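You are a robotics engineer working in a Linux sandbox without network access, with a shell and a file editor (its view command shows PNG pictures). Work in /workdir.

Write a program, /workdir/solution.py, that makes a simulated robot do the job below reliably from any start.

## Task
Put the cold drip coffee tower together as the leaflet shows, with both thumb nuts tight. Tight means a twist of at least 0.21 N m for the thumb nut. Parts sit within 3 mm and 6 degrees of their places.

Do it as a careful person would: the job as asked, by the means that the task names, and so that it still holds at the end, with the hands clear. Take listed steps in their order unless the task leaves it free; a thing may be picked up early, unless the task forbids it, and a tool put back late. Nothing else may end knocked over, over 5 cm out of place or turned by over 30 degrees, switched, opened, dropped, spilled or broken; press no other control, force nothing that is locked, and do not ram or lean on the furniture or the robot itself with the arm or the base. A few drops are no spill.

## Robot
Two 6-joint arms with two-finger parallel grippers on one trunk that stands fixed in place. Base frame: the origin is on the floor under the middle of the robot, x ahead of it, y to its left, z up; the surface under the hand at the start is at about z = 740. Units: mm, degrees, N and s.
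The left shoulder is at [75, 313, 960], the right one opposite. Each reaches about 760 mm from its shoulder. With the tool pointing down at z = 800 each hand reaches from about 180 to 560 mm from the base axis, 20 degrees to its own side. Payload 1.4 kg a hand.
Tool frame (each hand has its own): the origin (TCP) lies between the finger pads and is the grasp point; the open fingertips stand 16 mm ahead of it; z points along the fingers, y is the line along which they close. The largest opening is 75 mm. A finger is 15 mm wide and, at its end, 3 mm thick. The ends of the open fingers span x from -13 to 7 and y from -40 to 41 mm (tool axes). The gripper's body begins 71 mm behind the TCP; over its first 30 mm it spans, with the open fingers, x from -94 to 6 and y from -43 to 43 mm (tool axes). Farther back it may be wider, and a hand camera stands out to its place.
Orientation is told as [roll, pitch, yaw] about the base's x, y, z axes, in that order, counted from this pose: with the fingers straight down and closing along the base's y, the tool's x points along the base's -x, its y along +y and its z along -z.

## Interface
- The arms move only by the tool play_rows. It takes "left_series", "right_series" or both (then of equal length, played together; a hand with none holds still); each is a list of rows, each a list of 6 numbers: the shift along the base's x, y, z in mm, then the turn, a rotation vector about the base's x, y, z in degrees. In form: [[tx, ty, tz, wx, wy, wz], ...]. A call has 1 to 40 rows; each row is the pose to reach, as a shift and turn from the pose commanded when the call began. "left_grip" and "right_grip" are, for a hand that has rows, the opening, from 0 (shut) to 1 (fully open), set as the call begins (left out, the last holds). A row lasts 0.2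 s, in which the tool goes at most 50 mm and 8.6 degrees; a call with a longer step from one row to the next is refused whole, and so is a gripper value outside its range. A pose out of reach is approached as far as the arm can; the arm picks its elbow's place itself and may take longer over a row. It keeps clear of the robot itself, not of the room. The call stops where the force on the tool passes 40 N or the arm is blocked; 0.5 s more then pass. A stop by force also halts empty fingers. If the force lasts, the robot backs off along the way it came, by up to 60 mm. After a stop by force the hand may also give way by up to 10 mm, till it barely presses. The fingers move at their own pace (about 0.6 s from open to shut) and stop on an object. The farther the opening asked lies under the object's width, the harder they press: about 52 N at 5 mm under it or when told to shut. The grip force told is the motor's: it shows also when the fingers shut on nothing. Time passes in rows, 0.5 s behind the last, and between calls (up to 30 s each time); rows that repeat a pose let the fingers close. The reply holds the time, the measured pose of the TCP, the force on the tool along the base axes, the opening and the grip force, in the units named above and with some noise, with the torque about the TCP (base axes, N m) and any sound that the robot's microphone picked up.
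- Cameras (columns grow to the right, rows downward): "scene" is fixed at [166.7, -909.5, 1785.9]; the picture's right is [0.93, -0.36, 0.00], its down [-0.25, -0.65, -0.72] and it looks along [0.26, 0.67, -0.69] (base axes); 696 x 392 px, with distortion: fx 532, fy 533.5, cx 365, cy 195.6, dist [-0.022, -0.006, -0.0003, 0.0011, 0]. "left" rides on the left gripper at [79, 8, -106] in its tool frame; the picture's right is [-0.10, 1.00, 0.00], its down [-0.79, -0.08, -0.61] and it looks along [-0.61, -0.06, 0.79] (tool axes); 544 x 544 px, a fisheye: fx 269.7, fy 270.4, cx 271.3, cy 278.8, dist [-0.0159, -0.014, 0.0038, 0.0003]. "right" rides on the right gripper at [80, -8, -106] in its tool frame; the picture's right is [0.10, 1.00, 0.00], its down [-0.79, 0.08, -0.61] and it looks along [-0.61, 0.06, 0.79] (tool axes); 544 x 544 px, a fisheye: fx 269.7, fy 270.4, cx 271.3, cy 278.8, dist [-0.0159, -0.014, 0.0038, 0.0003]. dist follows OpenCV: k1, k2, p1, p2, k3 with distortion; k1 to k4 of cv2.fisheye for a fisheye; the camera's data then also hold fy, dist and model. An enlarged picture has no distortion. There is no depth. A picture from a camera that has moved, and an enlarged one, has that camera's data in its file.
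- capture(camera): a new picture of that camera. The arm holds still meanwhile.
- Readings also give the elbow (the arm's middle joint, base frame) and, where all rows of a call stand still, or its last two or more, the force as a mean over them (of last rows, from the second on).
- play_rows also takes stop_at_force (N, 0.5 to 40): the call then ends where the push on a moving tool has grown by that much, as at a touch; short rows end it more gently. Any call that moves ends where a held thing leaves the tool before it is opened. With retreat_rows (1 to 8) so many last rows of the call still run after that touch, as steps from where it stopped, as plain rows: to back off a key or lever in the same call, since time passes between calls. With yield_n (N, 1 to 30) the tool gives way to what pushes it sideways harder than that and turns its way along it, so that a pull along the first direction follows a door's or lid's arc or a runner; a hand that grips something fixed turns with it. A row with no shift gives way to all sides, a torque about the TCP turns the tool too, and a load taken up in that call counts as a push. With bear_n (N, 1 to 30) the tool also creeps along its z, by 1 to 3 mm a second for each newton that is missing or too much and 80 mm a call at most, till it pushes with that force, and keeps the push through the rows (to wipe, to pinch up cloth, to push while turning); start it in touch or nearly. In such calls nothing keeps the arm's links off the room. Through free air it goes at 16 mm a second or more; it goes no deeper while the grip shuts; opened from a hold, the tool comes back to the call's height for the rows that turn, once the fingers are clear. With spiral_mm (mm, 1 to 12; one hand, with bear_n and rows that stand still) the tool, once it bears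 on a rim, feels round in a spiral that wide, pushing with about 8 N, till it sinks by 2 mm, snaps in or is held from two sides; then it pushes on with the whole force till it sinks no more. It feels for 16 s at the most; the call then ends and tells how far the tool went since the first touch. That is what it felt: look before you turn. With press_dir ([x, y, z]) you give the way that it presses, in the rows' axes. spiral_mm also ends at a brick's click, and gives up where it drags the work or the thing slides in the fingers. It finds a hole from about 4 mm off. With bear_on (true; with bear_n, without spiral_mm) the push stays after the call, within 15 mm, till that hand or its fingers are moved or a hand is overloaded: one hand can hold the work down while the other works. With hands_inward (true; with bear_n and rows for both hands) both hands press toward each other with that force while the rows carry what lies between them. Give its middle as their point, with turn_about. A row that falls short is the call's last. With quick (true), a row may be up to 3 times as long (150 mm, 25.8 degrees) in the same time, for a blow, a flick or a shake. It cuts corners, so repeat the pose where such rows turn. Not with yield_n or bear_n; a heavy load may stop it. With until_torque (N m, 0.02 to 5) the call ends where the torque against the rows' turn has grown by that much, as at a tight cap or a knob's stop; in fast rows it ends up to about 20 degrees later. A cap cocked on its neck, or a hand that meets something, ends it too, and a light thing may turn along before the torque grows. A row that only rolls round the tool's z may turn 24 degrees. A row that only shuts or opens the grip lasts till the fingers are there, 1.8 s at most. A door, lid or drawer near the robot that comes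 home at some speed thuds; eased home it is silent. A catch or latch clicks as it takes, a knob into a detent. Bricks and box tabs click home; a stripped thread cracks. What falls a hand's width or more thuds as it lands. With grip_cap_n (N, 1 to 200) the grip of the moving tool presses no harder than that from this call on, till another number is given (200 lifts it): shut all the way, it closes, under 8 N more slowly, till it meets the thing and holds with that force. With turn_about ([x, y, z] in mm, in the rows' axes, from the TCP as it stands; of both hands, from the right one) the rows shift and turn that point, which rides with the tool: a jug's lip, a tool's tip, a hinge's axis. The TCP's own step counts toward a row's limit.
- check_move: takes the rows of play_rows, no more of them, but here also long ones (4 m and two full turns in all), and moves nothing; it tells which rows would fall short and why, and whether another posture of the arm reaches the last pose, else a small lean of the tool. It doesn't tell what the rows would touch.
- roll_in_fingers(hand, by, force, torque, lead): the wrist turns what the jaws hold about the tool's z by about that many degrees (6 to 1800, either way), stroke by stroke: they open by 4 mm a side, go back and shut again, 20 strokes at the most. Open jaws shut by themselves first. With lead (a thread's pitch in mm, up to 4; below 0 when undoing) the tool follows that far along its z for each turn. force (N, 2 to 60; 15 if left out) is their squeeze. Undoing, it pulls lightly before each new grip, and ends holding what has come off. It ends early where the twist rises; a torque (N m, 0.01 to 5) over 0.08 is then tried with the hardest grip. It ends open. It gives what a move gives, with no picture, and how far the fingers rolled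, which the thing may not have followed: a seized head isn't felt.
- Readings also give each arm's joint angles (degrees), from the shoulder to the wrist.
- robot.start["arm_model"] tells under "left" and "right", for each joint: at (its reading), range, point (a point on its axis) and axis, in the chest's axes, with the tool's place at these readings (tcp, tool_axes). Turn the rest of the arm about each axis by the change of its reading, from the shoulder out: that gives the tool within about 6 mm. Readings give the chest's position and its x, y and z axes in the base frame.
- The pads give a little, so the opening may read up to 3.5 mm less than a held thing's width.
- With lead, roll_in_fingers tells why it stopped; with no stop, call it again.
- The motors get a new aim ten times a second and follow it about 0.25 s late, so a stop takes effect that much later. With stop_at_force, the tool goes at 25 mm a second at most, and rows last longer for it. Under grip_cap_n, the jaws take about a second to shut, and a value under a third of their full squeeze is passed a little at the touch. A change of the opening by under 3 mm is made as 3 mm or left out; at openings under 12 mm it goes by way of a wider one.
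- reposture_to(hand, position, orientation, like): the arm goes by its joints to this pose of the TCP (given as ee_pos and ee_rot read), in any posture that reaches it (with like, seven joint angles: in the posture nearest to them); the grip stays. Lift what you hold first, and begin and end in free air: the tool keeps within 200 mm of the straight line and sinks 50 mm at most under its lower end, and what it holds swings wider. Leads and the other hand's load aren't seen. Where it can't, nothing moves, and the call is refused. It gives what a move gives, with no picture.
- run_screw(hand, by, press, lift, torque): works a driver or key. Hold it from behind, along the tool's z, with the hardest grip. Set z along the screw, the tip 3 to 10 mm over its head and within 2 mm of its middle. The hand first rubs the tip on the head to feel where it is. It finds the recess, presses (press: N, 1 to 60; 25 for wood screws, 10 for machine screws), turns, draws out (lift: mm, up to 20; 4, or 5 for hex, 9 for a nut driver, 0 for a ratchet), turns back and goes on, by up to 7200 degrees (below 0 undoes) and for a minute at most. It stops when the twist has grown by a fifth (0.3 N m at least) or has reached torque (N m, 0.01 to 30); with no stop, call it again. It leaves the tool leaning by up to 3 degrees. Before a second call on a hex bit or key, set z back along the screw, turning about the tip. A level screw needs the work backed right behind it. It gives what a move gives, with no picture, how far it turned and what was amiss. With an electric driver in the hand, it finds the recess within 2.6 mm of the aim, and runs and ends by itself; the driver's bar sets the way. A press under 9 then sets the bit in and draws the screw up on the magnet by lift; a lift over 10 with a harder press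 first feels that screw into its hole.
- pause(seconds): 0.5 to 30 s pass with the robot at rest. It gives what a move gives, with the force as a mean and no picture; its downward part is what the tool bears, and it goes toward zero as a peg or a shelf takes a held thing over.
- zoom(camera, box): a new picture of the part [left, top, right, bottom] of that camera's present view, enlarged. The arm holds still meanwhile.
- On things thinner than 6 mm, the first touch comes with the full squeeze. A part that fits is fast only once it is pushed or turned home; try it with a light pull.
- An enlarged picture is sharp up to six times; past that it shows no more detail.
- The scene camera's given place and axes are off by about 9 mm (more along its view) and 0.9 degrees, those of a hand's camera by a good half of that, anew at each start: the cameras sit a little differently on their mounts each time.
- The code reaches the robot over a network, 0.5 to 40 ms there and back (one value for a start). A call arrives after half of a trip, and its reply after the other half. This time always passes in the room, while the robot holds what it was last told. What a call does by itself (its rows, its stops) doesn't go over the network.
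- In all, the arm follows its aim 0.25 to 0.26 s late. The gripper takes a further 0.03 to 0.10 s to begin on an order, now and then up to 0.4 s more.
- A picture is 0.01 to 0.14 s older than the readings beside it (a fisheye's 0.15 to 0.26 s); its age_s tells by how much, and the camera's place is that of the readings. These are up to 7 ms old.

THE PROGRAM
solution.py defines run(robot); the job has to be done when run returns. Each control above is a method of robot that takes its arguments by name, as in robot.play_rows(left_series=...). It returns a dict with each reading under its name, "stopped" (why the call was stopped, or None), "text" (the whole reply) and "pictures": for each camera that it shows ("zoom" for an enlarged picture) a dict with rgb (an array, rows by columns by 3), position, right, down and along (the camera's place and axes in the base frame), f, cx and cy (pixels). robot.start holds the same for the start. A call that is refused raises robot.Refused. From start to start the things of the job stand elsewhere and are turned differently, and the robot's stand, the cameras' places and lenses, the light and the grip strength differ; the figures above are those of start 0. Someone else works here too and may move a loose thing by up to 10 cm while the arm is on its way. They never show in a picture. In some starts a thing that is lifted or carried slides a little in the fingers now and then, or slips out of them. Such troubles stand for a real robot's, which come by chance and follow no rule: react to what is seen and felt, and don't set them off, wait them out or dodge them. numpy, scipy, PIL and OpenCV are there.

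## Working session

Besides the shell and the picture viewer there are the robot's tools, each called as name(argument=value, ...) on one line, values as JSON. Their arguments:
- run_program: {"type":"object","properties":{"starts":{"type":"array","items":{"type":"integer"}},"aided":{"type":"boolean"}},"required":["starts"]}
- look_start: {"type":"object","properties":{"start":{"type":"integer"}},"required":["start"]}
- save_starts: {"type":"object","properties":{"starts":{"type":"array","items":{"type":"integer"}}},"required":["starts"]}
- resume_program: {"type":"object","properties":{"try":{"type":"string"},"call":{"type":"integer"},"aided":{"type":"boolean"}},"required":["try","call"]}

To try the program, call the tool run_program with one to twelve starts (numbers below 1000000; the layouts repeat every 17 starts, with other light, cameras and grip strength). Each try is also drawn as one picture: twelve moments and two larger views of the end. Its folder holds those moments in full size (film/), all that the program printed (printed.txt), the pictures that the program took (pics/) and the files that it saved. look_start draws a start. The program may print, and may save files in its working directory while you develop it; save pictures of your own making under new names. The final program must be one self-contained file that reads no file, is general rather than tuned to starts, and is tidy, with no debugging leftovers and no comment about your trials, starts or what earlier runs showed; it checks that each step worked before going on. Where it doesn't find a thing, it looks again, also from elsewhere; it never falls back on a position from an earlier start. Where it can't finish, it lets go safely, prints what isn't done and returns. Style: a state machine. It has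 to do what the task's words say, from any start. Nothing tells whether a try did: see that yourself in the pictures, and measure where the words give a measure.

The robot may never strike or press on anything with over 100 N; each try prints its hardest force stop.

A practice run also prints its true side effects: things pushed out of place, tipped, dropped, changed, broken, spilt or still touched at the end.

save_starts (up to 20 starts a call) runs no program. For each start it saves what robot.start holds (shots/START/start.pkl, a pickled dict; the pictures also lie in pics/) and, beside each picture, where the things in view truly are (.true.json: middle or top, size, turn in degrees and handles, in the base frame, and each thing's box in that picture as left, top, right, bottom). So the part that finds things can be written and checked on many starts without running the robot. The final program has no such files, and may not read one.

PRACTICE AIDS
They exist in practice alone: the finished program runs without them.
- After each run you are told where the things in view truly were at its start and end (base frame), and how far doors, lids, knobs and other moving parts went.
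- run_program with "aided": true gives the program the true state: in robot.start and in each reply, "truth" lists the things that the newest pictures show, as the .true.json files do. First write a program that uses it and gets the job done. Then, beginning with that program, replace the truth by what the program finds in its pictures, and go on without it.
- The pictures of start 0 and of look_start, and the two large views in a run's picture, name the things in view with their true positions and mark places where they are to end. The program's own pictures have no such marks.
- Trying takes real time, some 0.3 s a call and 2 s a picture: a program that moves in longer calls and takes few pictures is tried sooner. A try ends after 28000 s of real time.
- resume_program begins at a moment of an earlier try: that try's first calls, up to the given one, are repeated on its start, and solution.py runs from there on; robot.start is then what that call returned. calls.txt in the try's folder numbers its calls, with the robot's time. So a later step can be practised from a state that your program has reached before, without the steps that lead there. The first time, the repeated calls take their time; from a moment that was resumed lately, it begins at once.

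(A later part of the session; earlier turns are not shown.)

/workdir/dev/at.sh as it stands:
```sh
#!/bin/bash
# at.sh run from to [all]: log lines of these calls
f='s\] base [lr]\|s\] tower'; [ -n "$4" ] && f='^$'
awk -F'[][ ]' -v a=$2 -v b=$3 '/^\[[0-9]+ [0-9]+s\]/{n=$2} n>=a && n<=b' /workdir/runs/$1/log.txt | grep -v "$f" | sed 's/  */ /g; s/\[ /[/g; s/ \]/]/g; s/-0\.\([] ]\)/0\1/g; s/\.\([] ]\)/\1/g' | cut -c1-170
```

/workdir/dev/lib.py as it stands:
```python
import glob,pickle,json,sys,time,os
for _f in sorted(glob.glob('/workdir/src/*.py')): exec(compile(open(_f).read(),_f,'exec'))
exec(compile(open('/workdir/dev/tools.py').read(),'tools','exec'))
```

```bash
cd /workdir && bash dev/at.sh 040_start50 322 1090 | cut -c1-200 | grep -v -e '-- CHOOSE' -e 'search base' | head -170
```

```text
[322 370s] -- SEARCH
[345 380s] found carafe 0.51 [295.4 -269.8 777.3] 0.9 -3.79
[345 380s] -- TAKE
[345 380s] move carafe 5.76 [295.4 -269.8 777.3] 0.9 to [319.3 11.1 762] 0.0 False
[349 384s] take carafe right pitch 10.0 0.64 1.0 [-1.2 -3.8 -0.1 0.7 -1.3 7.5] [9.3 8.6 140.1 22.2 -4.1 -25]
[351 387s] arrived [-0.7 0.6 -0.8 -0.2 0 0.3]
[352 389s] gripped 54.4 [0.3 0.5 -1.1 0.2 -0.1 0.1]
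[353 391s] -- LINE_UP
[369 405s] held [0.64, 0.68] [0.79, 0.66] [1.6 1.4 0 -0.5 -0.5] [-0.9 -0.3 1.6] [-0.1 2.9 0.1] 54.4
[369 405s] line up [0.2 -0.5 -14.8 1.1 1.1 0]
[381 409s] held [0.65, 0.74] [0.78, 0.63] [0.5 0 0.4 -0.1 0.1] [-1 -0.2 1.6] [0 2.6 0.4] 54.4
[381 409s] line up [-0.4 1.2 1.8 0.1 -0.4 0]
[396 414s] held [0.65, 0.71] [0.8, 0.6] [0.2 0.3 0.1 0.1 0] [-1 -0.3 1.7] [0 2.3 0.2] 54.4
[396 414s] line up [0.6 1.6 0 0.2 -0.2 0]
[413 420s] held [0.53, 0.72] [0.75, 0.63] [-0.2 -0.2 0.4 0 0] [-1.9 -0.7 4.5] [0 3.4 0.4] 54.4
[413 420s] line up [-0.1 -0.9 -0.6 0 -0.1 0]
[428 426s] held [0.65, 0.71] [0.79, 0.62] [0.3 0.2 -0.4 0 -0.1] [-1.1 -0.3 1.8] [0 2.6 0.3] 54.4
[428 426s] line up [-0.8 0.5 0.1 0.1 0 0]
[429 428s] -- INSERT
[430 429s] down 3.0 [-0.2 0.3 4.9] [-0.4 0.7 -2 -0.2 -0.1 0.1] [0.3 0 -1] 54.4
[431 430s] down 0.0 [0.5 -0.4 4.2] [-0.9 0.5 -4.4 -0.5 -0.1 0.1] [0.3 -0.3 0] 54.4
[432 431s] down -4.0 [0.4 -0.2 0.8] [-0.8 -0.1 -4.9 -0.5 0.1 0.1] [-0.5 -0.2 -0.1] 54.4
[433 433s] down -12.4 [0.7 -0.8 -7.9] [-0.8 -0.5 -4.6 -0.1 0.2 -0.1] [-0.2 -1.4 -0.7] 54.4
[435 435s] seated [0.7 -0.7 -0.7] [0 -0.2 -3 0 0 -0.1] [1.5 1.2 4.2]
[437 438s] -- CHECK
[447 438s] over [0.68, 0.71] [0.95, 0.74] [0 0.3 1.5 0 0.1] [1.2 3.8 0.4 -0.1 0.1]
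[447 438s] check carafe 0.71 [0.5 -1.2 -0.2] 0.12
[447 438s] -- TAKE
[447 438s] move sleeve 7.41 [414.1 -199.6 791] 0.09 to [325.2 -59.8 762] 0.0 False
[451 450s] take sleeve right pitch 72.0 0.8 1.0 [-7.9 -1.2 -6.6 -1.1 0.9 2.1] [34.3 27.9 155.3 -68.7 47 24.1]
[455 456s] arrived [-0.5 -0.9 1 -0.1 -0.1 -0.3]
[456 457s] gripped 17.8 [-0.7 -1.1 -0.1 -0.4 0.2 -0.3]
[457 459s] -- LINE_UP
[470 468s] held [0.89, 0.77] [0.67, 0.77] [0.6 6.7 0.6 -2.5 0.3] [-0.2 -1.3 -0.8] [-1.4 1 0.2] 17.7
[470 468s] line up [8.6 -2.4 -24.3 2.1 -1.9 0]
[482 473s] held [0.85, 0.9] [0.68, 0.83] [0.8 4.4 -0.2 0.3 -0.2] [-0.5 -2.9 -0.5] [0 0 0.2] 17.7
[482 473s] line up [-3.3 -8.7 -2.4 -0.5 0.2 0]
[498 481s] held [0.9, 0.89] [0.67, 0.84] [0.3 0.1 -0.2 0.2 0] [-0.4 -2.2 -0.5] [-0.3 0.3 0.4] 17.7
[498 481s] line up [-0.3 0 1.4 0.2 0.1 0]
[498 481s] -- INSERT
[499 482s] down 3 [0.5 0.4 2.8] [-0.1 0.1 0.2 0 0 0.1] [-0.3 1.2 -0.5] 17.7
[500 483s] down 0 [0.2 -0.1 0.1] [-0.5 0.4 -0.1 0 0.1 0.2] [0 1.2 1.9] 17.7
[501 485s] down -4 [0.4 -0.6 -1.7] [-0.9 0.8 -2.3 -0.2 0.6 0.2] [0 0.4 0.4] 17.7
[502 486s] down -9 [0.9 -0.4 -5.8] [-0.8 -0.2 -3.3 -0.3 0.8 -0.1] [1.1 0.4 0.7] 17.7
[504 488s] down -14 [0.6 -0.1 -13] [-0.7 0 -1.1 0 -0.1 0.1] [0.4 1 0.6] 18.3
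[505 490s] down -19 [0.5 -0.4 -18.8] [-0.7 -0.1 -0.3 0.1 0.1 0] [1.1 0.9 -0.1] 18.3
[506 491s] down -26 [0.4 -0.4 -24.6] [-0.6 -0.2 -1.4 0.1 0.1 0] [-0.5 0.6 0.5] 18.3
[507 494s] down -70.5 [1.2 -0.7 -67.3] [-0.5 -0.6 -3.2 -0.2 0.4 -0.2] [0.4 0.7 -0.1] 18.3
[508 497s] down -115.0 [1.1 -0.7 -113.1] [-0.7 -0.7 -1.9 -0.2 0.1 -0.1] [0.5 1.3 1] 18.3
[509 500s] down -159.5 [1.1 -0.2 -158.8] [-0.1 -1 -0.7 -0.2 0 -0.1] [0.6 1 -0.2] 18.3
[510 504s] down -209 [1.8 -0.7 -204.9] [-0.1 -1.1 -4 -0.6 0.4 -0.3] [-1.5 -0.2 1.5] 18.3
[512 506s] seated [3.3 0.2 -1] [0.7 -1 -2.6 -0.3 0.1 -0.5] [-1.3 -0.7 2.4]
[514 509s] -- CHECK
[524 509s] over [0.82, 0.78] [0.93, 0.93] [0.5 1.7 -0.2 2.3 -0.4] [-0.7 2.1 3.2 -0.4 -0.2]
[524 509s] check sleeve 0.82 [1.2 -0.6 0.8] 0.12
[524 509s] -- TAKE
[524 509s] move sleeve 7.9 [412.6 280.7 792.5] 0.09 to [315.1 84.9 762] 0.0 False
[528 516s] take sleeve left pitch 72.0 0.85 1.0 [1.7 -1.2 -1.5 0.2 -0.8 -0.2] [-22.1 27.5 156.2 -64.8 -49 -24.3]
[530 520s] arrived [0.6 -0.7 -1.2 0.2 -0.1 -0.2]
[531 521s] gripped 18.4 [0.2 -0.2 -0.2 0 0 -0.1]
[532 524s] -- LINE_UP
[547 535s] held [0.91, 0.77] [0.71, 0.79] [1.1 -0.4 0.9 0.9 -0.1] [0 0.1 -0.3] [1.1 1 0.2] 18.4
[547 535s] line up [-2.4 0.1 -20.2 -0.7 -0.6 0]
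[560 539s] held [0.92, 0.83] [0.71, 0.76] [0.2 -0.7 0.1 0 0] [-0.3 0.9 -0.4] [0.9 0.8 0.1] 18.4
[560 539s] line up [0.1 0.1 -0.8 0.2 0.1 0]
[560 539s] -- INSERT
[561 542s] down 3 [-1.1 -2.6 6.5] [-1.6 0.8 -3.5 0.3 0.6 0.1] [-0.1 0.3 0.4] 18.4
[562 543s] down 0 [0.6 0.1 0.5] [-1.8 0.7 -0.6 0.1 0.3 0.3] [0.7 0.2 0.3] 18.4
[563 544s] down -4 [0.1 -0.1 -2.1] [-2.1 0.7 -2 0 0.2 0] [-0.2 -0.4 -1.7] 18.4
[564 546s] down -9 [-0.2 0.6 -6.8] [-1.2 1.4 -2.4 0.1 0 0] [0.2 -0.4 1.3] 18.4
[566 548s] down -14 [-1.6 -0.8 -10.4] [-0.6 0.9 -3.6 0.5 0.1 0.3] [-1.1 -0.1 0.7] 18.9
[567 550s] down -19 [-1.5 -0.6 -16.7] [-0.3 1.3 -2.4 0.4 -0.1 0.1] [-0.7 -0.1 0.2] 18.9
[568 551s] down -26 [-2 -1.1 -24.4] [-0.3 2.5 -1.7 0.4 -0.1 0.5] [0.5 0.7 -1.4] 18.9
[569 554s] down -70.5 [-1.6 -0.2 -67.9] [0.2 1.7 -2.5 0.3 0.1 0.1] [-0.1 0.8 0.9] 18.8
[570 556s] down -115.0 [-1.3 0 -113] [0.1 1.2 -2.1 0.2 0 0.1] [-0.5 0.5 -0.1] 18.8
[571 560s] down -159.5 [-1.3 -0.3 -157.8] [0 1.1 -1.7 0.1 0.3 0.2] [-0.1 -1.2 -0.3] 18.4
[572 563s] down -209 [-3.2 -1 -203.8] [-0.4 2.2 -5.1 0.7 0.7 0.5] [-1.2 1.8 1.6] 18.4
[574 566s] seated [-5 -0.6 -0.2] [0.7 0.9 -2.5 0.7 0.4 0.5] [-1.3 2.5 3.2]
[576 569s] -- CHECK
[586 569s] over [0.82, 0.81] [0.93, 0.66] [0.5 -1.2 0 -1.9 -0.5] [1.6 0 1.4 1 -0.9]
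[586 569s] check sleeve 0.82 [-1 -0.4 0.7] 0.25
[586 569s] -- TAKE
[586 569s] move shelf 4.56 [488.4 402.7 754.5] 4.22 to [322.8 12.2 848] 0.0 False
[590 575s] take shelf left pitch 22.0 0.85 0.99 [3.6 0.3 -1.1 -0.1 -0.1 -0.6] [18.1 43.3 95 26.2 21.3 41.8]
[592 579s] arrived [0 0.5 -0.4 -0.1 0.1 -0.1]
[593 585s] gripped 27.9 [0.1 -0.6 -0.3 0 0.1 0]
[594 587s] -- LINE_UP
[610 601s] held [0.84, 0.77] [0.79, 0.83] [-1.3 0.1 -0.1 1.4 -0.3] [-0.5 0.3 0.2] [-0.3 -0.7 0.3] 28.1
[610 601s] line up [-2.5 -0.8 -19.5 -1.9 0.7 -0.6]
[625 609s] held [0.81, 0.75] [0.79, 0.76] [-0.7 0.5 0.1 0.4 -0.1] [0.3 -0.1 0] [-0.3 -0.1 -0.1] 28.8
[625 609s] line up [-1.2 -2.7 -0.2 -0.2 0.3 -0.4]
[637 612s] held [0.83, 0.65] [0.79, 0.8] [1 -0.5 -0.8 -0.1 -0.5] [-0.8 0.4 0.7] [-0.5 -0.4 -0.1] 28.8
[637 612s] line up [-0.4 1.9 1.2 0 0.2 -0.2]
[650 617s] held [0.81, 0.66] [0.79, 0.77] [-0.1 0.1 0.1 -0.2 -0.4] [-0.6 0.3 0.5] [-0.5 -0.3 -0.1] 28.9
[650 617s] line up [-0.7 -1 -1 0.2 0.3 -0.5]
[663 620s] held [0.83, 0.79] [0.79, 0.78] [0.1 0 -0.1 0.2 0.2] [-0.7 0.4 0.7] [-0.3 -0.3 0] 28.9
[663 620s] line up [-0.3 -0.6 -0.6 -0.2 -0.3 -0.3]
[663 620s] -- INSERT
[664 623s] down 3 [0.1 -0.1 1.6] [-0.2 -0.3 1.4 -0.1 0 -0.1] [-4.6 4.2 -3.6] 28.9
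[665 624s] down 0 [-0.8 -0.2 -0.5] [-0.6 0.3 0.7 -0.2 0.1 0.1] [-0.6 -0.6 -1.3] 28.9
[666 625s] down -4 [-0.7 0.4 -5] [0 1.1 1 -0.4 0.3 0.2] [1.5 -0.1 0.3] 28.9
[667 627s] down -9 [-0.7 -0.2 -8.6] [-0.5 1.4 -0.3 -0.5 0.4 0.3] [-0.4 -0.8 1.3] 28.9
[668 628s] down -14 [-0.8 0.2 -8.5] [1.2 1.3 -5.5 0.2 0.8 0.3] [1.5 -1.2 1] 29.1
[669 630s] down -19 [-0.6 -0.1 -19.7] [-0.7 0 0.8 -0.2 0.4 -0.1] [1.7 -2.3 -0.2] 29.5
[670 632s] down -26 [-0.8 0.1 -27.6] [0.1 0.7 1.7 -0.1 0.2 0] [0.1 0 0.1] 29.5
[671 634s] down -56.67 [-0.5 0.1 -58] [-0.1 0.3 1.3 -0.2 0.3 -0.1] [-0.1 -0.6 0.5] 29.7
[672 636s] down -87.33 [-0.9 -0.1 -88.6] [0.3 1.3 1.3 -0.1 0.3 0.3] [-0.6 0.2 -0.5] 29.7
[673 638s] down -123 [-1.6 -0.2 -115.4] [0.2 1.8 -7.6 0.2 0.4 0.3] [1.1 0.5 2.7] 29.7
[674 640s] down -113.4 [-1.1 0 -114] [0.6 1.6 0.9 -0.1 0.2 0.3] [0 1.1 -0.7] 29.7
[675 649s] stirred [-1.7 0.2 -116.8] [0.3 1.3 -4.9 0.8 0.5 0.3]
[676 651s] down -123 [-1.4 0 -117] [0.3 1.5 -6.5 0.8 0.4 0.5] [-3.9 5.7 2] 29.8
[678 657s] seated [-1.8 0.8 0.8] [0.8 0.6 -3.3 0.3 0.1 0.3] [0 0.7 1.7]
[680 659s] -- CHECK
[690 659s] over [0.83, 0.81] [0.71, 0.51] [-0.6 0.5 6.9 3.9 -0.3] [0.8 0.8 5.5 4.3 0]
[690 659s] check shelf 0.83 [0 -0.2 6.1] 4.12
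[690 659s] SETBACK Setback('the shelf is not seated') 
[690 659s] -- RECOVER
[691 662s] -- TAKE
[691 662s] move shelf 3.66 [320.8 14.9 860.1] 4.12 to [320.6 15.3 848] 0.0 False
[697 668s] take shelf left pitch 22.0 0.27 0.95 [-2.4 -10.1 11.6 -1.9 -0.5 -7.2] [-50.7 23.1 100.6 42.3 -15.7 -41.2]
[697 668s] SETBACK Setback('the shelf is not where it was') 
[697 668s] -- RECOVER
[698 669s] -- SEARCH
[720 680s] found shelf 0.53 [351.6 61.3 777.9] 89.81 28.38
[720 680s] -- TAKE
[720 680s] move shelf 5.67 [619.3 174 754] 0.25 to [320.6 15.3 848] 0.0 False
[724 690s] take shelf left pitch 30.0 0.88 1.0 [2 -1.4 0.4 0 -0.3 -0.4] [-11.2 61.8 61.9 26.2 7.6 10]
[726 693s] arrived [-0.4 0.5 -1 -0.1 0 -0.1]
[727 699s] gripped 32.1 [6.3 0.9 3.9 0.8 -1.7 -0.1]
[729 703s] SETBACK Setback('the fingers have missed the shelf') 
[729 703s] -- RECOVER
[730 704s] -- SEARCH
[755 715s] found shelf 0.86 [627.6 171 754.4] 5.12 -93.18
[755 715s] -- TAKE
[755 715s] move shelf 6.56 [627.6 171 754.4] 5.12 to [320.6 15.3 848] 0.0 False
[759 723s] take shelf left pitch 30.0 0.85 1.0 [-0.6 -0.9 1 -0.1 -0.1 0.1] [-15.4 66.2 53.1 32.1 -12.1 -14.9]
[765 730s] arrived [-2.9 0.2 -3.1 0.1 0.4 0.2]
[766 731s] gripped 75.0 [1.8 -0.7 4 -0.2 -0.6 0]
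[768 738s] SETBACK Setback('the fingers have missed the shelf') 
[768 738s] -- RECOVER
[769 740s] -- SEARCH
[793 751s] found shelf 0.87 [634.5 175.4 753.9] 5.01 -75.99
[793 751s] -- TAKE
[793 751s] move shelf 7.79 [634.5 175.4 753.9] 5.01 to [320.6 15.3 848] 0.0 False
[797 757s] take shelf left pitch 36.0 0.85 1.0 [-1.9 -0.4 -0.2 0.1 0 0.1] [-12.7 62.1 62.9 20.6 -0.6 3.6]
[800 762s] arrived [0.3 -0.9 0.9 0.2 0 -0.1]
[801 768s] gripped 25.3 [1.5 -0.2 0 -0.2 -0.2 -0.2]
[802 770s] -- LINE_UP
[813 776s] SETBACK Setback('the tower is not where it was') 
[813 776s] -- RECOVER
[814 778s] -- FIND_BASE
[820 786s] SETBACK Setback('the shelf has slipped out of the fingers') 
[820 786s] -- RECOVER
[823 791s] -- FIND_BASE
[850 828s] -- SEARCH
[872 836s] -- SEARCH
[872 836s] -- SURVEY
[945 855s] found shelf 0.44 [789.5 -15.8 799.3] 70.48 136.95
[945 855s] -- SLIDE_BASE
[945 855s] pull left 1 [310.4 36.8 119.2] [338.8 12.9 101.8]
[951 871s] near 0.69 0.37 [0.3 -2.3 0 -0.1 -0.2 -0.7]
[956 881s] gripped 0.0 [-17.8 1.9 -5.6 -0.5 5.2 -0.3]
[956 881s] SETBACK Setback('the fingers have missed the rod') 
[956 881s] -- RECOVER
[959 885s] -- FIND_BASE
[980 911s] -- SLIDE_BASE
[980 911s] pull right -1 [298 18.7 132.4] [279.9 -29 99.6]
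[986 916s] near 0.66 0.62 [1.8 0.5 -0.4 0.4 -0.3 0.6]
[988 919s] touching [3.9 6.5 8.9 1.5 -1.8 0.6] [4.1 6.6 8.7 1.5 -1.8 0.6]
[990 923s] gripped 0.0 [3.3 -14.8 -10.6 -2.5 1.6 -3.2]
```

```bash
cd /workdir && ls runs/040_start50 | head -30; ls runs/040_start50/pics | wc -l; cat runs/040_start50/*.txt | grep -v '^ *[0-9]' | head -40; cat dev/pic.py
```

```text
calls.pkl
calls.txt
film
film.png
log.txt
pics
printed.txt
solution.py
state_1014.pkl
state_1021.pkl
state_1023.pkl
state_1050.pkl
state_1060.pkl
state_1063.pkl
state_1084.pkl
state_118.pkl
state_124.pkl
state_125.pkl
state_146.pkl
state_181.pkl
state_216.pkl
state_220.pkl
state_221.pkl
state_242.pkl
state_267.pkl
state_273.pkl
state_274.pkl
state_296.pkl
state_322.pkl
state_345.pkl
1188
[0 0s] -- SURVEY
[18 6s] fingers left 0.91 [ 6.1  3.7 -2.2 -0.2 -0.4  0.2]
[18 6s] search base left 0.76
[21 6s] base left 0.76 0.88 [429.3  49.7  97.9] [ 0.  0. -0. -0.  0. -0.]
[59 19s] search base left 0.69
[62 19s] base left 0.75 1.0 [428.8  49.5  97.6] [-0.  -0.2  0.1  0.1  0.   0.1]
[75 25s] fingers right 0.57 [-7.   4.2 -0.6 -0.8  0.4  0.4]
[75 25s] search base right 0.69
[78 25s] base right 0.7 1.0 [421.   44.1  96.4] [-0.  0.  0. -0. -0. -0.]
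[115 37s] search base right 0.68
[118 37s] base right 0.72 0.85 [423.6  45.1  97.2] [ 0.5  0.8 -0.5 -0.1  0.   0.1]
[118 37s] boards [512.9 281.2  90.1] [ 514.5 -199.6   90. ]
[118 37s] found carafe 0.48 [ 484.1 -121.3  781.1] 0.21 179.54
[118 37s] found tank 0.61 [ 593.4 -164.4  793.1] 0.17 75.1
[118 37s] found shelf 0.84 [619.3 174.  754. ] 0.25 -121.59
[118 37s] found shelf 0.8 [488.4 402.7 754.5] 4.22 93.01
[118 37s] found sleeve 0.83 [412.6 280.7 792.5] 0.09 -88.41
[118 37s] found sleeve 0.78 [ 414.1 -199.6  791. ] 0.09 -31.84
[118 37s] found sleeve 0.78 [412.8 350.6 792.8] 0.18 -95.08
[118 37s] found sleeve 0.78 [ 414.1 -270.1  791. ] 0.06 -169.41
[118 37s] found lid 0.69 [ 546.7 -265.5  761.2] 0.37 -61.52
[118 37s] found thumb nut 0.68 [ 478.2 -196.   757.2] 1.39 111.29
[118 37s] found thumb nut 0.67 [442.3 237.7 757.7] 0.9 -115.48
[118 37s] found sieve 0.74 [ 434.9 -323.5  765.4] 16.44 -88.59
[118 37s] found filter cup 0.59 [ 694.9 -262.3  768.2] 68.88 10.92
[118 37s] -- CHOOSE
[118 37s] -- SLIDE_BASE
[118 37s] pull right 1 [423.6  45.1  97.2] [362.8  53.3 139.5]
[124 74s] near 0.39 0.68 [ 4.   0.7 -1.1  0.2 -0.1 -1.8]
[124 74s] SETBACK Setback('the base is not where it was') 
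[124 74s] -- RECOVER
[125 76s] -- CHOOSE
[125 76s] -- FIND_BASE
[133 87s] search base left 0.73
[136 87s] base left 0.74 1.0 [423.5  43.9  97.2] [ 0.3  0.5  0.1 -0.2  0.1 -0. ]
[141 94s] search base right 0.69
[144 94s] base right 0.7 0.81 [423.   43.9  97.3] [ 0.4 -0.7  0.3  0.2  0.2 -0. ]
[146 98s] -- CHOOSE
[146 98s] -- SLIDE_BASE
[146 98s] pull right 1 [423.   43.9  97.3] [362.5  52.9 139.2]
# pic.py run cols size call...: the pictures of these calls (turned upright) -> dev/m.png
exec(open('/workdir/dev/lib.py').read())
rp=Replay(sys.argv[1]); cols,size=int(sys.argv[2]),int(sys.argv[3]); ims=[]
d='/workdir/runs/'+sys.argv[1]; first_=int(open(d+'/from.txt').read().split('_')[-1][:-4]) if os.path.exists(d+'/from.txt') else 0
for n in map(int,sys.argv[4:]):
    r=rp.load(rp.calls[n-first_-1][2],n-first_); k,p=list(r['pictures'].items())[0]; im=p['rgb'] if k=='scene' else p['rgb'][::-1,::-1]
    s=size/max(im.shape[:2]); im=cv2.resize((255*(im/255.)**.8).astype(np.uint8),None,fx=s,fy=s,interpolation=cv2.INTER_AREA)[:size,:size]
    W=np.zeros((size,size,3),np.uint8); W[:im.shape[0],:im.shape[1]]=im; ims.append(label(W,str(n)))
sheet(ims,cols)
```

```bash
cd /workdir && export OMP_NUM_THREADS=1 OPENBLAS_NUM_THREADS=1; sed -n '118,126p;146,160p;216,222p;676,699p' runs/040_start50/calls.txt | cut -c1-150; cat src/70_hands*
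```

```text
118 39.7 s zoom
119 69.7 s check_move
120 74.0 s play_rows
121 74.1 s capture
122 74.3 s zoom
123 74.3 s zoom
124 74.3 s zoom
125 75.5 s pause
126 76.4 s play_rows
146 97.7 s play_rows
147 98.2 s check_move
148 104.0 s play_rows
149 104.0 s capture
150 104.2 s zoom
151 104.2 s zoom
152 104.3 s zoom
153 105.9 s play_rows
154 108.2 s play_rows
155 111.6 s play_rows
156 113.1 s play_rows
157 114.6 s play_rows
158 115.8 s play_rows
159 117.3 s play_rows
160 120.0 s play_rows
216 186.2 s play_rows
217 187.2 s check_move
218 189.8 s play_rows
219 189.8 s capture
220 189.9 s zoom
221 191.1 s pause
222 191.2 s check_move
676 651.0 s play_rows
677 652.8 s play_rows
678 656.6 s play_rows
679 657.8 s play_rows
680 659.3 s play_rows
681 659.3 s capture
682 659.5 s zoom
683 659.5 s zoom
684 659.6 s zoom
685 659.8 s capture
686 659.9 s zoom
687 660.0 s zoom
688 660.0 s zoom
689 660.3 s zoom
690 660.4 s zoom
691 661.5 s pause
692 662.8 s check_move
693 666.0 s play_rows
694 666.0 s check_move
695 667.7 s play_rows
696 667.8 s capture
697 668.1 s zoom
698 669.2 s pause
699 669.3 s check_move
# ----------------------------------------------------------------------------------------------
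# Handling: taking a thing, lining it up over its place, and letting it down.
# ----------------------------------------------------------------------------------------------

def pushing(depth):
    """The lag with which the hand bears down lightly."""
    return np.array([0, 0, -depth, 0, 0, 0.0])


def stance(arm, x, y, z, course, pitch):
    """A pose on the arm's own side, given as for the left arm."""
    return pose(facing(course * arm.side, pitch), [x, y * arm.side, z])


PARKING = (370, 330, 1020, 0, 20)
SPREADING_FORCE = 15.0  # with much more, the tapered fingers climb out of a hole


class Hands:
    def __init__(self, room, eyes):
        self.room, self.eyes = room, eyes

    def travel(self, arm, joints, opening):
        """Takes a free way, if there is one. Empty fingers close before it and open after it."""
        narrow = min(arm.opening, opening)
        path = Space(self.room, arm, narrow).route(joints) if joint_room(joints) > 0 else None
        if path is None or not arm.may_play(arm.aims_along(path)):
            return False
        arm.claims = []
        arm.follow(path, opening=None if arm.held else narrow)
        if opening > narrow + 3:
            arm.grip(opening)
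        return True

    @staticmethod
    def crowded(arm, tools):
        return min(between_arms(arm, tool) for tool in tools) < 2.5 * BETWEEN_ARMS

    def go(self, arm, tool, opening=None, then=()):
        """Takes the hand to a pose. The other one makes room for it and for the poses to come."""
        joints, opening = arm.solve(tool), opening or arm.opening
        if self.crowded(arm, [tool, *then]) or not self.travel(arm, joints, opening):
            self.park(arm.twin)
            if not self.travel(arm, joints, opening):
                self.park(arm)
                if not self.travel(arm, joints, opening):
                    raise Setback("there is no free way")
        arm.claims = list(then)

    def visit(self, arm, tool):
        """Takes the hand to a pose if that is well clear of everything. Tells whether it could."""
        joints, opening = arm.solve(tool), arm.opening if arm.held else FULL_OPENING
        return (Space(self.room, arm, opening).gaps(joints[None])[0] > 14
                and self.travel(arm, joints, opening))

    def park(self, arm):
        parking = stance(arm, *PARKING)
        if norm(difference(parking, arm.tool)) > 20:
            if not self.travel(arm, arm.solve(parking), arm.opening if arm.held else FULL_OPENING):
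                raise Setback("there is no free way")

    @staticmethod
    def back_off(arm, tool):
        """Moves the hand straight toward a pose, as far as the arm reaches."""
        path = arm.line(tool)
        path = path[np.minimum.accumulate(joint_room(path)) > 0]
        if len(path):
            arm.follow(path, 0.4)

    def over_tower(self, arm, tool):
        """The pose straight over this one in which the hand and its load are higher than the tower."""
        lowest = apply(tool, hand_corners(arm.opening, arm.held))[:, 2].min()
        return raised(tool, max(self.room.tower_top + 18 - lowest, 0))

    def watch(self, arm, points, skip=(), across=None, from_above=False):
        """Takes the free hand to where its camera sees the points, if possible across a direction.

        Tells whether there is such a place.
        """
        middle = points.mean(0)
        slopes, distances = (([25, 38, 50, 62], [260, 320, 380, 450]) if from_above
                             else ([42, 55, 68, 80], [220, 260, 300, 350]))
        course, slope, distance = grid(heading(middle - arm.stand) + spaced(-45, 45, 15),
                                       slopes, distances).T
        axes = facing(course, slope - 20 - 10 * from_above)
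        eyes = middle - facing(course, slope)[..., 2] * distance[:, None]
        tools = np.vstack([arm.tool[None], pose(axes, eyes - axes @ arm.mount[:3, 3])])
        joints, eyes = arm.solve(tools), apply(tools, arm.mount[:3, 3])
        sight = unit(middle - eyes)
        costs = (strain(joints) / 2 + norm(eyes - middle) / 100
                 + abs(sight[:, 2] + 0.45 + 0.35 * from_above) * 2
                 + angle_between(sight, tools[:, :3, :3] @ [-0.3, 0, 0.95]).clip(15) / 8)
        if across is not None:
            costs += 3 * dot(sight, across) ** 2
        if from_above:
            costs += self.room.random.random(len(costs)) + 3 * (norm(eyes - eyes[0]) < 60)
        else:
            costs[0] -= 0.7
        space, ranked = Space(self.room, arm, FULL_OPENING), []
        things = [thing for thing in self.room.standing(skip) if norm(thing.middle - middle) < 300]
        for i in np.argsort(costs):
            if costs[i] == np.inf or (len(ranked) > 3 and costs[i] > min(ranked)[0]):
                break
            if space.gaps(joints[i:i + 1])[0] > 14 and (tools[i, 2, 3] > 880 or not from_above):
                hidden = (hand_hides(points, eyes[i], arm.twin.tool, arm.twin.opening)
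                          | hand_hides(points, eyes[i], tools[i], FULL_OPENING))
                for thing in things:
                    own = inverse(thing.pose)
                    hidden |= thing.shape.hides(apply(own, points), apply(own, eyes[i]))
                ranked.append((costs[i] + 5 * hidden.mean(), i))
        return any(i == 0 or self.travel(arm, joints[i], FULL_OPENING) for _, i in sorted(ranked)[:4])

    def watch_work(self, arm, place, skip):
        """Has the other hand watch the place that this one works at. Gives the arms that see it."""
        thing, middle = skip[0], apply(place, skip[0].shape.middle)
        points = apply(place, thing.shape.skin[::5])
        watching = self.watch(arm.twin, np.vstack([points, points - 40 * UP]), skip,
                              unit(middle - apply(arm.tool, arm.mount[:3, 3])))
        if not watching:
            self.park(arm.twin)
        return [arm, arm.twin] if watching else [arm]

    def views_of_tower(self, arms):
        return [self.eyes.view_of_tower(arm) for arm in arms[::-1]][::-1]

    def views_around(self, centre, radius):
        """Some views of the table around a point, from different sides."""
        points = centre * [1, 1, 0] + grid(*[spaced(-radius, radius, 20)] * 2, [TABLE + 20])
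        near, far = sorted(self.room.arms, key=lambda arm: norm(arm.stand - centre))
        views, across = [], None
        for arm in (near, far, near, near):
            if (len(views) < 3 and not arm.held and norm(arm.stand - centre) < 750
                    and self.watch(arm, points[::3], (), across, True)):
                views.append(self.eyes.view_of_table(arm, points))
                across = unit(centre - views[-1].eye)
        return views

    def reach_for(self, thing, move):
        """Has a last look at the thing and brings the open fingers to their grip."""
        arm, grip, shape = move.arm, move.grip, thing.shape
        thing.pose = move.take @ inverse(grip.pose)
        self.go(arm, looking(move.take, grip), grip.opening, [move.take])
        view = View(arm)
        fit = self.eyes.refit_near(view, thing, 14, 4)
        log('take', shape.name, arm.name, 'pitch', angle_between(grip.pose[:3, 2], -UP), fit.quality, fit.in_sight,
            difference(fit.pose, thing.pose, shape.middle), arm.solve(move.take))
        if fit.quality < PLAIN_FIT:
            thing.lost = True
            raise Setback(f"the {shape.name} is not where it was")
        planned, thing.pose = thing.pose, nearest_turn(shape, fit.pose, thing.pose)
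        if norm(difference(thing.pose, planned, shape.middle) * [1, 1, 0.7, 1.5, 1.5, 1]) > 24:
            thing.pose = self.room.unsunk(shape, thing.pose)
            raise Setback(f"the {shape.name} has moved")
        take = thing.pose @ grip.pose
        arm.settle(take @ shift(grip.retreat), 2.5)
        arm.settle(take, 1.2, 5)
        log('arrived', difference(take, arm.tool))

    def take(self, thing, move, lift):
        arm, grip, shape = move.arm, move.grip, thing.shape
        self.reach_for(thing, move)
        before, inside = arm.tool, grip.opening < grip.width
        arm.grip(FULL_OPENING if inside else 0, grip_cap_n=SPREADING_FORCE if inside else 200)
        log('gripped', arm.opening, difference(arm.tool, before))
        if abs(arm.opening - grip.width + 1) > 4.5 or (inside and (arm.tool - before)[2, 3] > 4):
            arm.grip(grip.opening)
            arm.slide(looking(arm.tool, grip), 0.4, lag=pushing(0))
            thing.lost = True
            raise Setback(f"the fingers have missed the {shape.name}")
        thing.in_hand, thing.grip, arm.held = inverse(arm.tool) @ thing.pose, grip, thing
        if lift:
            arm.slide(raised(arm.tool, lift), 0.3)

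    def drag(self, thing, move):
        """Pulls a shelf over the table with the fingertips in its hole."""
        arm = move.arm
        self.reach_for(thing, move)
        thing.lost = True
        arm.slide(shift((move.put - move.take)[:3, 3]) @ arm.tool, 0.2)
        thing.pose = move.goal.pose
        arm.slide(raised(arm.tool, 50), 0.4, lag=pushing(0))

    def tool_for(self, arm, place):
        """The pose of the hand that brings what it holds to the place."""
        thing = arm.held
        return nearest_turn(thing.shape, place, arm.tool @ thing.in_hand) @ inverse(thing.in_hand)

    @staticmethod
    def forget_held(arm):
        thing = arm.held
        thing.pose, thing.in_hand, arm.held = arm.tool @ thing.in_hand, None, None

    def let_go(self, arm):
        grip = arm.held.grip
        self.forget_held(arm)
        arm.grip(grip.opening, grip_cap_n=200)
        arm.slide(arm.tool @ shift(grip.retreat), 0.4, lag=pushing(0))

    def set_down(self, arm, place):
        """Puts the held thing on the table."""
        thing = arm.held
        tool = place @ inverse(thing.in_hand)
        self.go(arm, raised(tool, 40), then=[tool])
        self.eyes.measure_held([View(arm)], False)
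        carry = arm.lag
        self.hold_at(arm, raised(place, 10))
        arm.slide(self.tool_for(arm, raised(place, -8)), 0.15, lag=carry)
        log('set down', (arm.tool @ thing.in_hand - place)[:3, 3], arm.lag - carry)
        arm.slide(arm.tool, 0.2, lag=pushing(2))
        self.let_go(arm)

    def line_up(self, arm, watchers, support, offset, height):
        """Holds the thing so high over its place, which is given in the support's axes.

        Gives the place as the arm has to aim at it.
        """
        eyes, thing = self.eyes, arm.held
        for round_ in range(5):
            views = self.views_of_tower(watchers)
            if not eyes.measure_held(views, round_ > 0):
                raise Setback(f"the {thing.shape.name} cannot be made out in the fingers")
            seen = support.pose
            if support is not eyes.base:
                fit = eyes.measure(views, support, 0.7, 0.3)
                log('support', fit.quality, fit.in_sight, difference(fit.pose, support.pose, UP * support.shape.height))
                seen = fit.pose if fit.quality > PLAIN_FIT else seen
            place = arm.tool @ inverse(views[0].tool) @ seen @ shift(offset)
            tool = self.tool_for(arm, raised(place, height))
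            miss = difference(tool, arm.tool, thing.in_hand[:3, 3])
            log('line up', miss)
            if norm(miss[:2]) < 0.8 and norm(miss[3:]) < 1.2 and abs(miss[2]) < 3.5:
                break
            if joint_room(arm.solve(np.array([tool, raised(tool, -height)]))).min() < 0:
                raise Setback(f"the {thing.shape.name} has turned too far in the fingers")
            if norm(miss[:2]) > 6 and miss[2] > -6:
                self.hold_at(arm, raised(place, height + 8))
            self.hold_at(arm, raised(place, height))
        return place

    def hold_at(self, arm, place):
        """Brings the underside of the held thing to the place, as exactly as the arm can."""
        for _ in range(5):
            tool = self.tool_for(arm, place)
            miss = difference(tool, arm.tool, arm.held.in_hand[:3, 3])
            if norm(miss * [1, 1, 0.15, 0.4, 0.4, 0.6]) < 0.55:
                break
            arm.slide(tool, 0.3)

    def height_over(self, arm, place):
        return apply(inverse(place), apply(arm.tool, arm.held.in_hand[:3, 3]))

    @staticmethod
    def wiggle(arm, reach, sink):
        """Sinks while going to and fro, so that what meets a rim slides over it and finds its way in."""
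        count = np.arange(1, 41)
        way = circle(5)[(count - 1) // 8] * np.sin(count * np.pi / 4)[:, None] * reach
        twist = 0 if arm.held.shape.round else reach / 3 * np.sin(count * np.pi * 0.3)
        steps = np.c_[way[:, :2], -sink * count / 40, 0 * way[:, :2], twist + 0 * count]
        arm.play(nudged(arm.aim, steps))

    def lower(self, arm, place, entry, force):
        """Lets the held thing down onto its place, which it enters at the height `entry`.

        Tells whether it got there. force is how many mm of lag may bear on it at the end.
        """
        carry, self.eyes.pushed = arm.lag, 1.0

        def down_to(height, steer):
            lag = np.r_[arm.lag[:2], carry[2], arm.lag[3:]] if steer else carry
            arm.slide(self.tool_for(arm, raised(place, height)), 0.2, lag=lag)
            log('  down', height - entry, self.height_over(arm, place) - UP * entry, arm.lag - carry, arm.force, arm.opening)
            return self.height_over(arm, place)[2]

        reaches, begun = [2.5, 3.5, 5.0], entry - self.height_over(arm, place)[2]
        depths = [-3, 0, 4, 9, 14, 19, 26, *spaced(26, max(entry, 27), 45)[1:]]
        for depth in [depth for depth in depths if begun - 3 < depth < entry - 1] + [entry + 5]:
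            if depth == 14 and arm.held.shape is SLEEVE:
                arm.grip(0, grip_cap_n=5)
            reached = down_to(entry - depth, depth < 10)
            while reached > max(entry - depth + 7, 2.5) and reaches:
                down_to(reached + 2, False)
                self.wiggle(arm, reaches.pop(0), 8)
                log('stirred', self.height_over(arm, place) - UP * entry, arm.lag - carry)
                reached = down_to(entry - depth, False)
            if reached > max(entry - depth + 7, 2.5):
                break
        if reached < 8:
            arm.slide(self.tool_for(arm, place), 0.2, lag=pushing(force))
            reached = self.height_over(arm, place)[2]
        arm.slide(arm.tool, 0.2, lag=pushing(3) if reached < 8 else carry)
        log('seated', self.height_over(arm, place), arm.lag, arm.force)
        return reached < 8
```

```bash
cd /workdir && export OMP_NUM_THREADS=1 OPENBLAS_NUM_THREADS=1; grep -n capture runs/040_start50/calls.txt | sed -n '1,30p' | tr '\n' ';'; python3 dev/pic.py 040_start50 3 520 121 149 173 208 219 220
```

```text
7:7 5.6 s capture;24:24 13.0 s capture;36:36 16.3 s capture;49:49 18.9 s capture;65:65 25.0 s capture;81:81 31.0 s capture;92:92 34.3 s capture;105:105 36.7 s capture;121:121 74.1 s capture;133:133 87.1 s capture;141:141 93.8 s capture;149:149 104.0 s capture;168:168 128.8 s capture;176:176 136.4 s capture;184:184 145.6 s capture;203:203 173.5 s capture;211:211 181.2 s capture;219:219 189.8 s capture;224:224 192.9 s capture;231:231 196.6 s capture;238:238 198.9 s capture;247:247 234.7 s capture;256:256 247.3 s capture;272:272 296.2 s capture;277:277 303.0 s capture;285:285 306.2 s capture;292:292 308.2 s capture;299:299 339.8 s capture;311:311 357.2 s capture;325:325 372.9 s capture;Traceback (most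 recent call last):
  File "/workdir/dev/pic.py", line 6, in <module>
    r=rp.load(rp.calls[n-first_-1][2],n-first_); k,p=list(r['pictures'].items())[0]; im=p['rgb'] if k=='scene' else p['rgb'][::-1,::-1]
                                                     ~~~~~~~~~~~~~~~~~~~~~~~~~~~^^^
IndexError: list index out of range
```

```bash
cd /workdir && export OMP_NUM_THREADS=1 OPENBLAS_NUM_THREADS=1; python3 dev/pic.py 040_start50 3 520 121 149 176 211 219 220
```

```text
(no output)
```

View /workdir/dev/m.png

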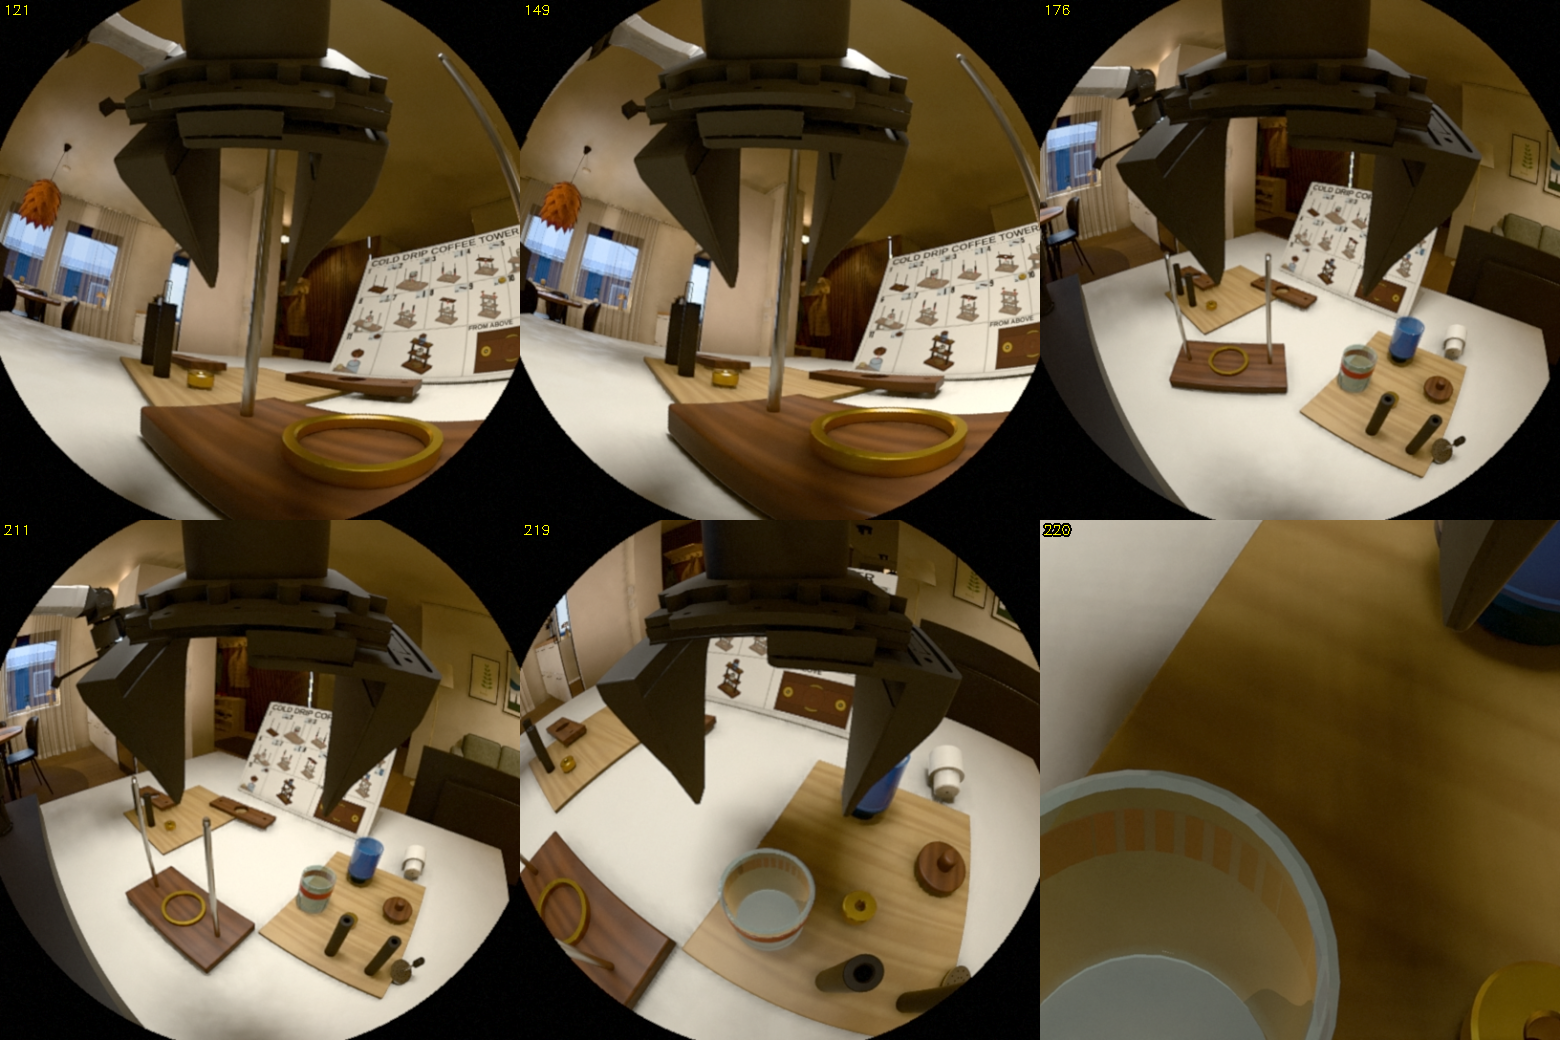

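```bash
cd /workdir && export OMP_NUM_THREADS=1 OPENBLAS_NUM_THREADS=1; grep -n capture runs/040_start50/calls.txt | awk -F: '$1>680 && $1<900{printf "%s ", $1}'; python3 dev/pic.py 040_start50 3 520 681 685 689 690 696 697
```

```text
681 685 696 702 709 716 723 734 742 750 758 773 780 788 796 807 831 834 837 840 845 853 860 867 875 888 
```

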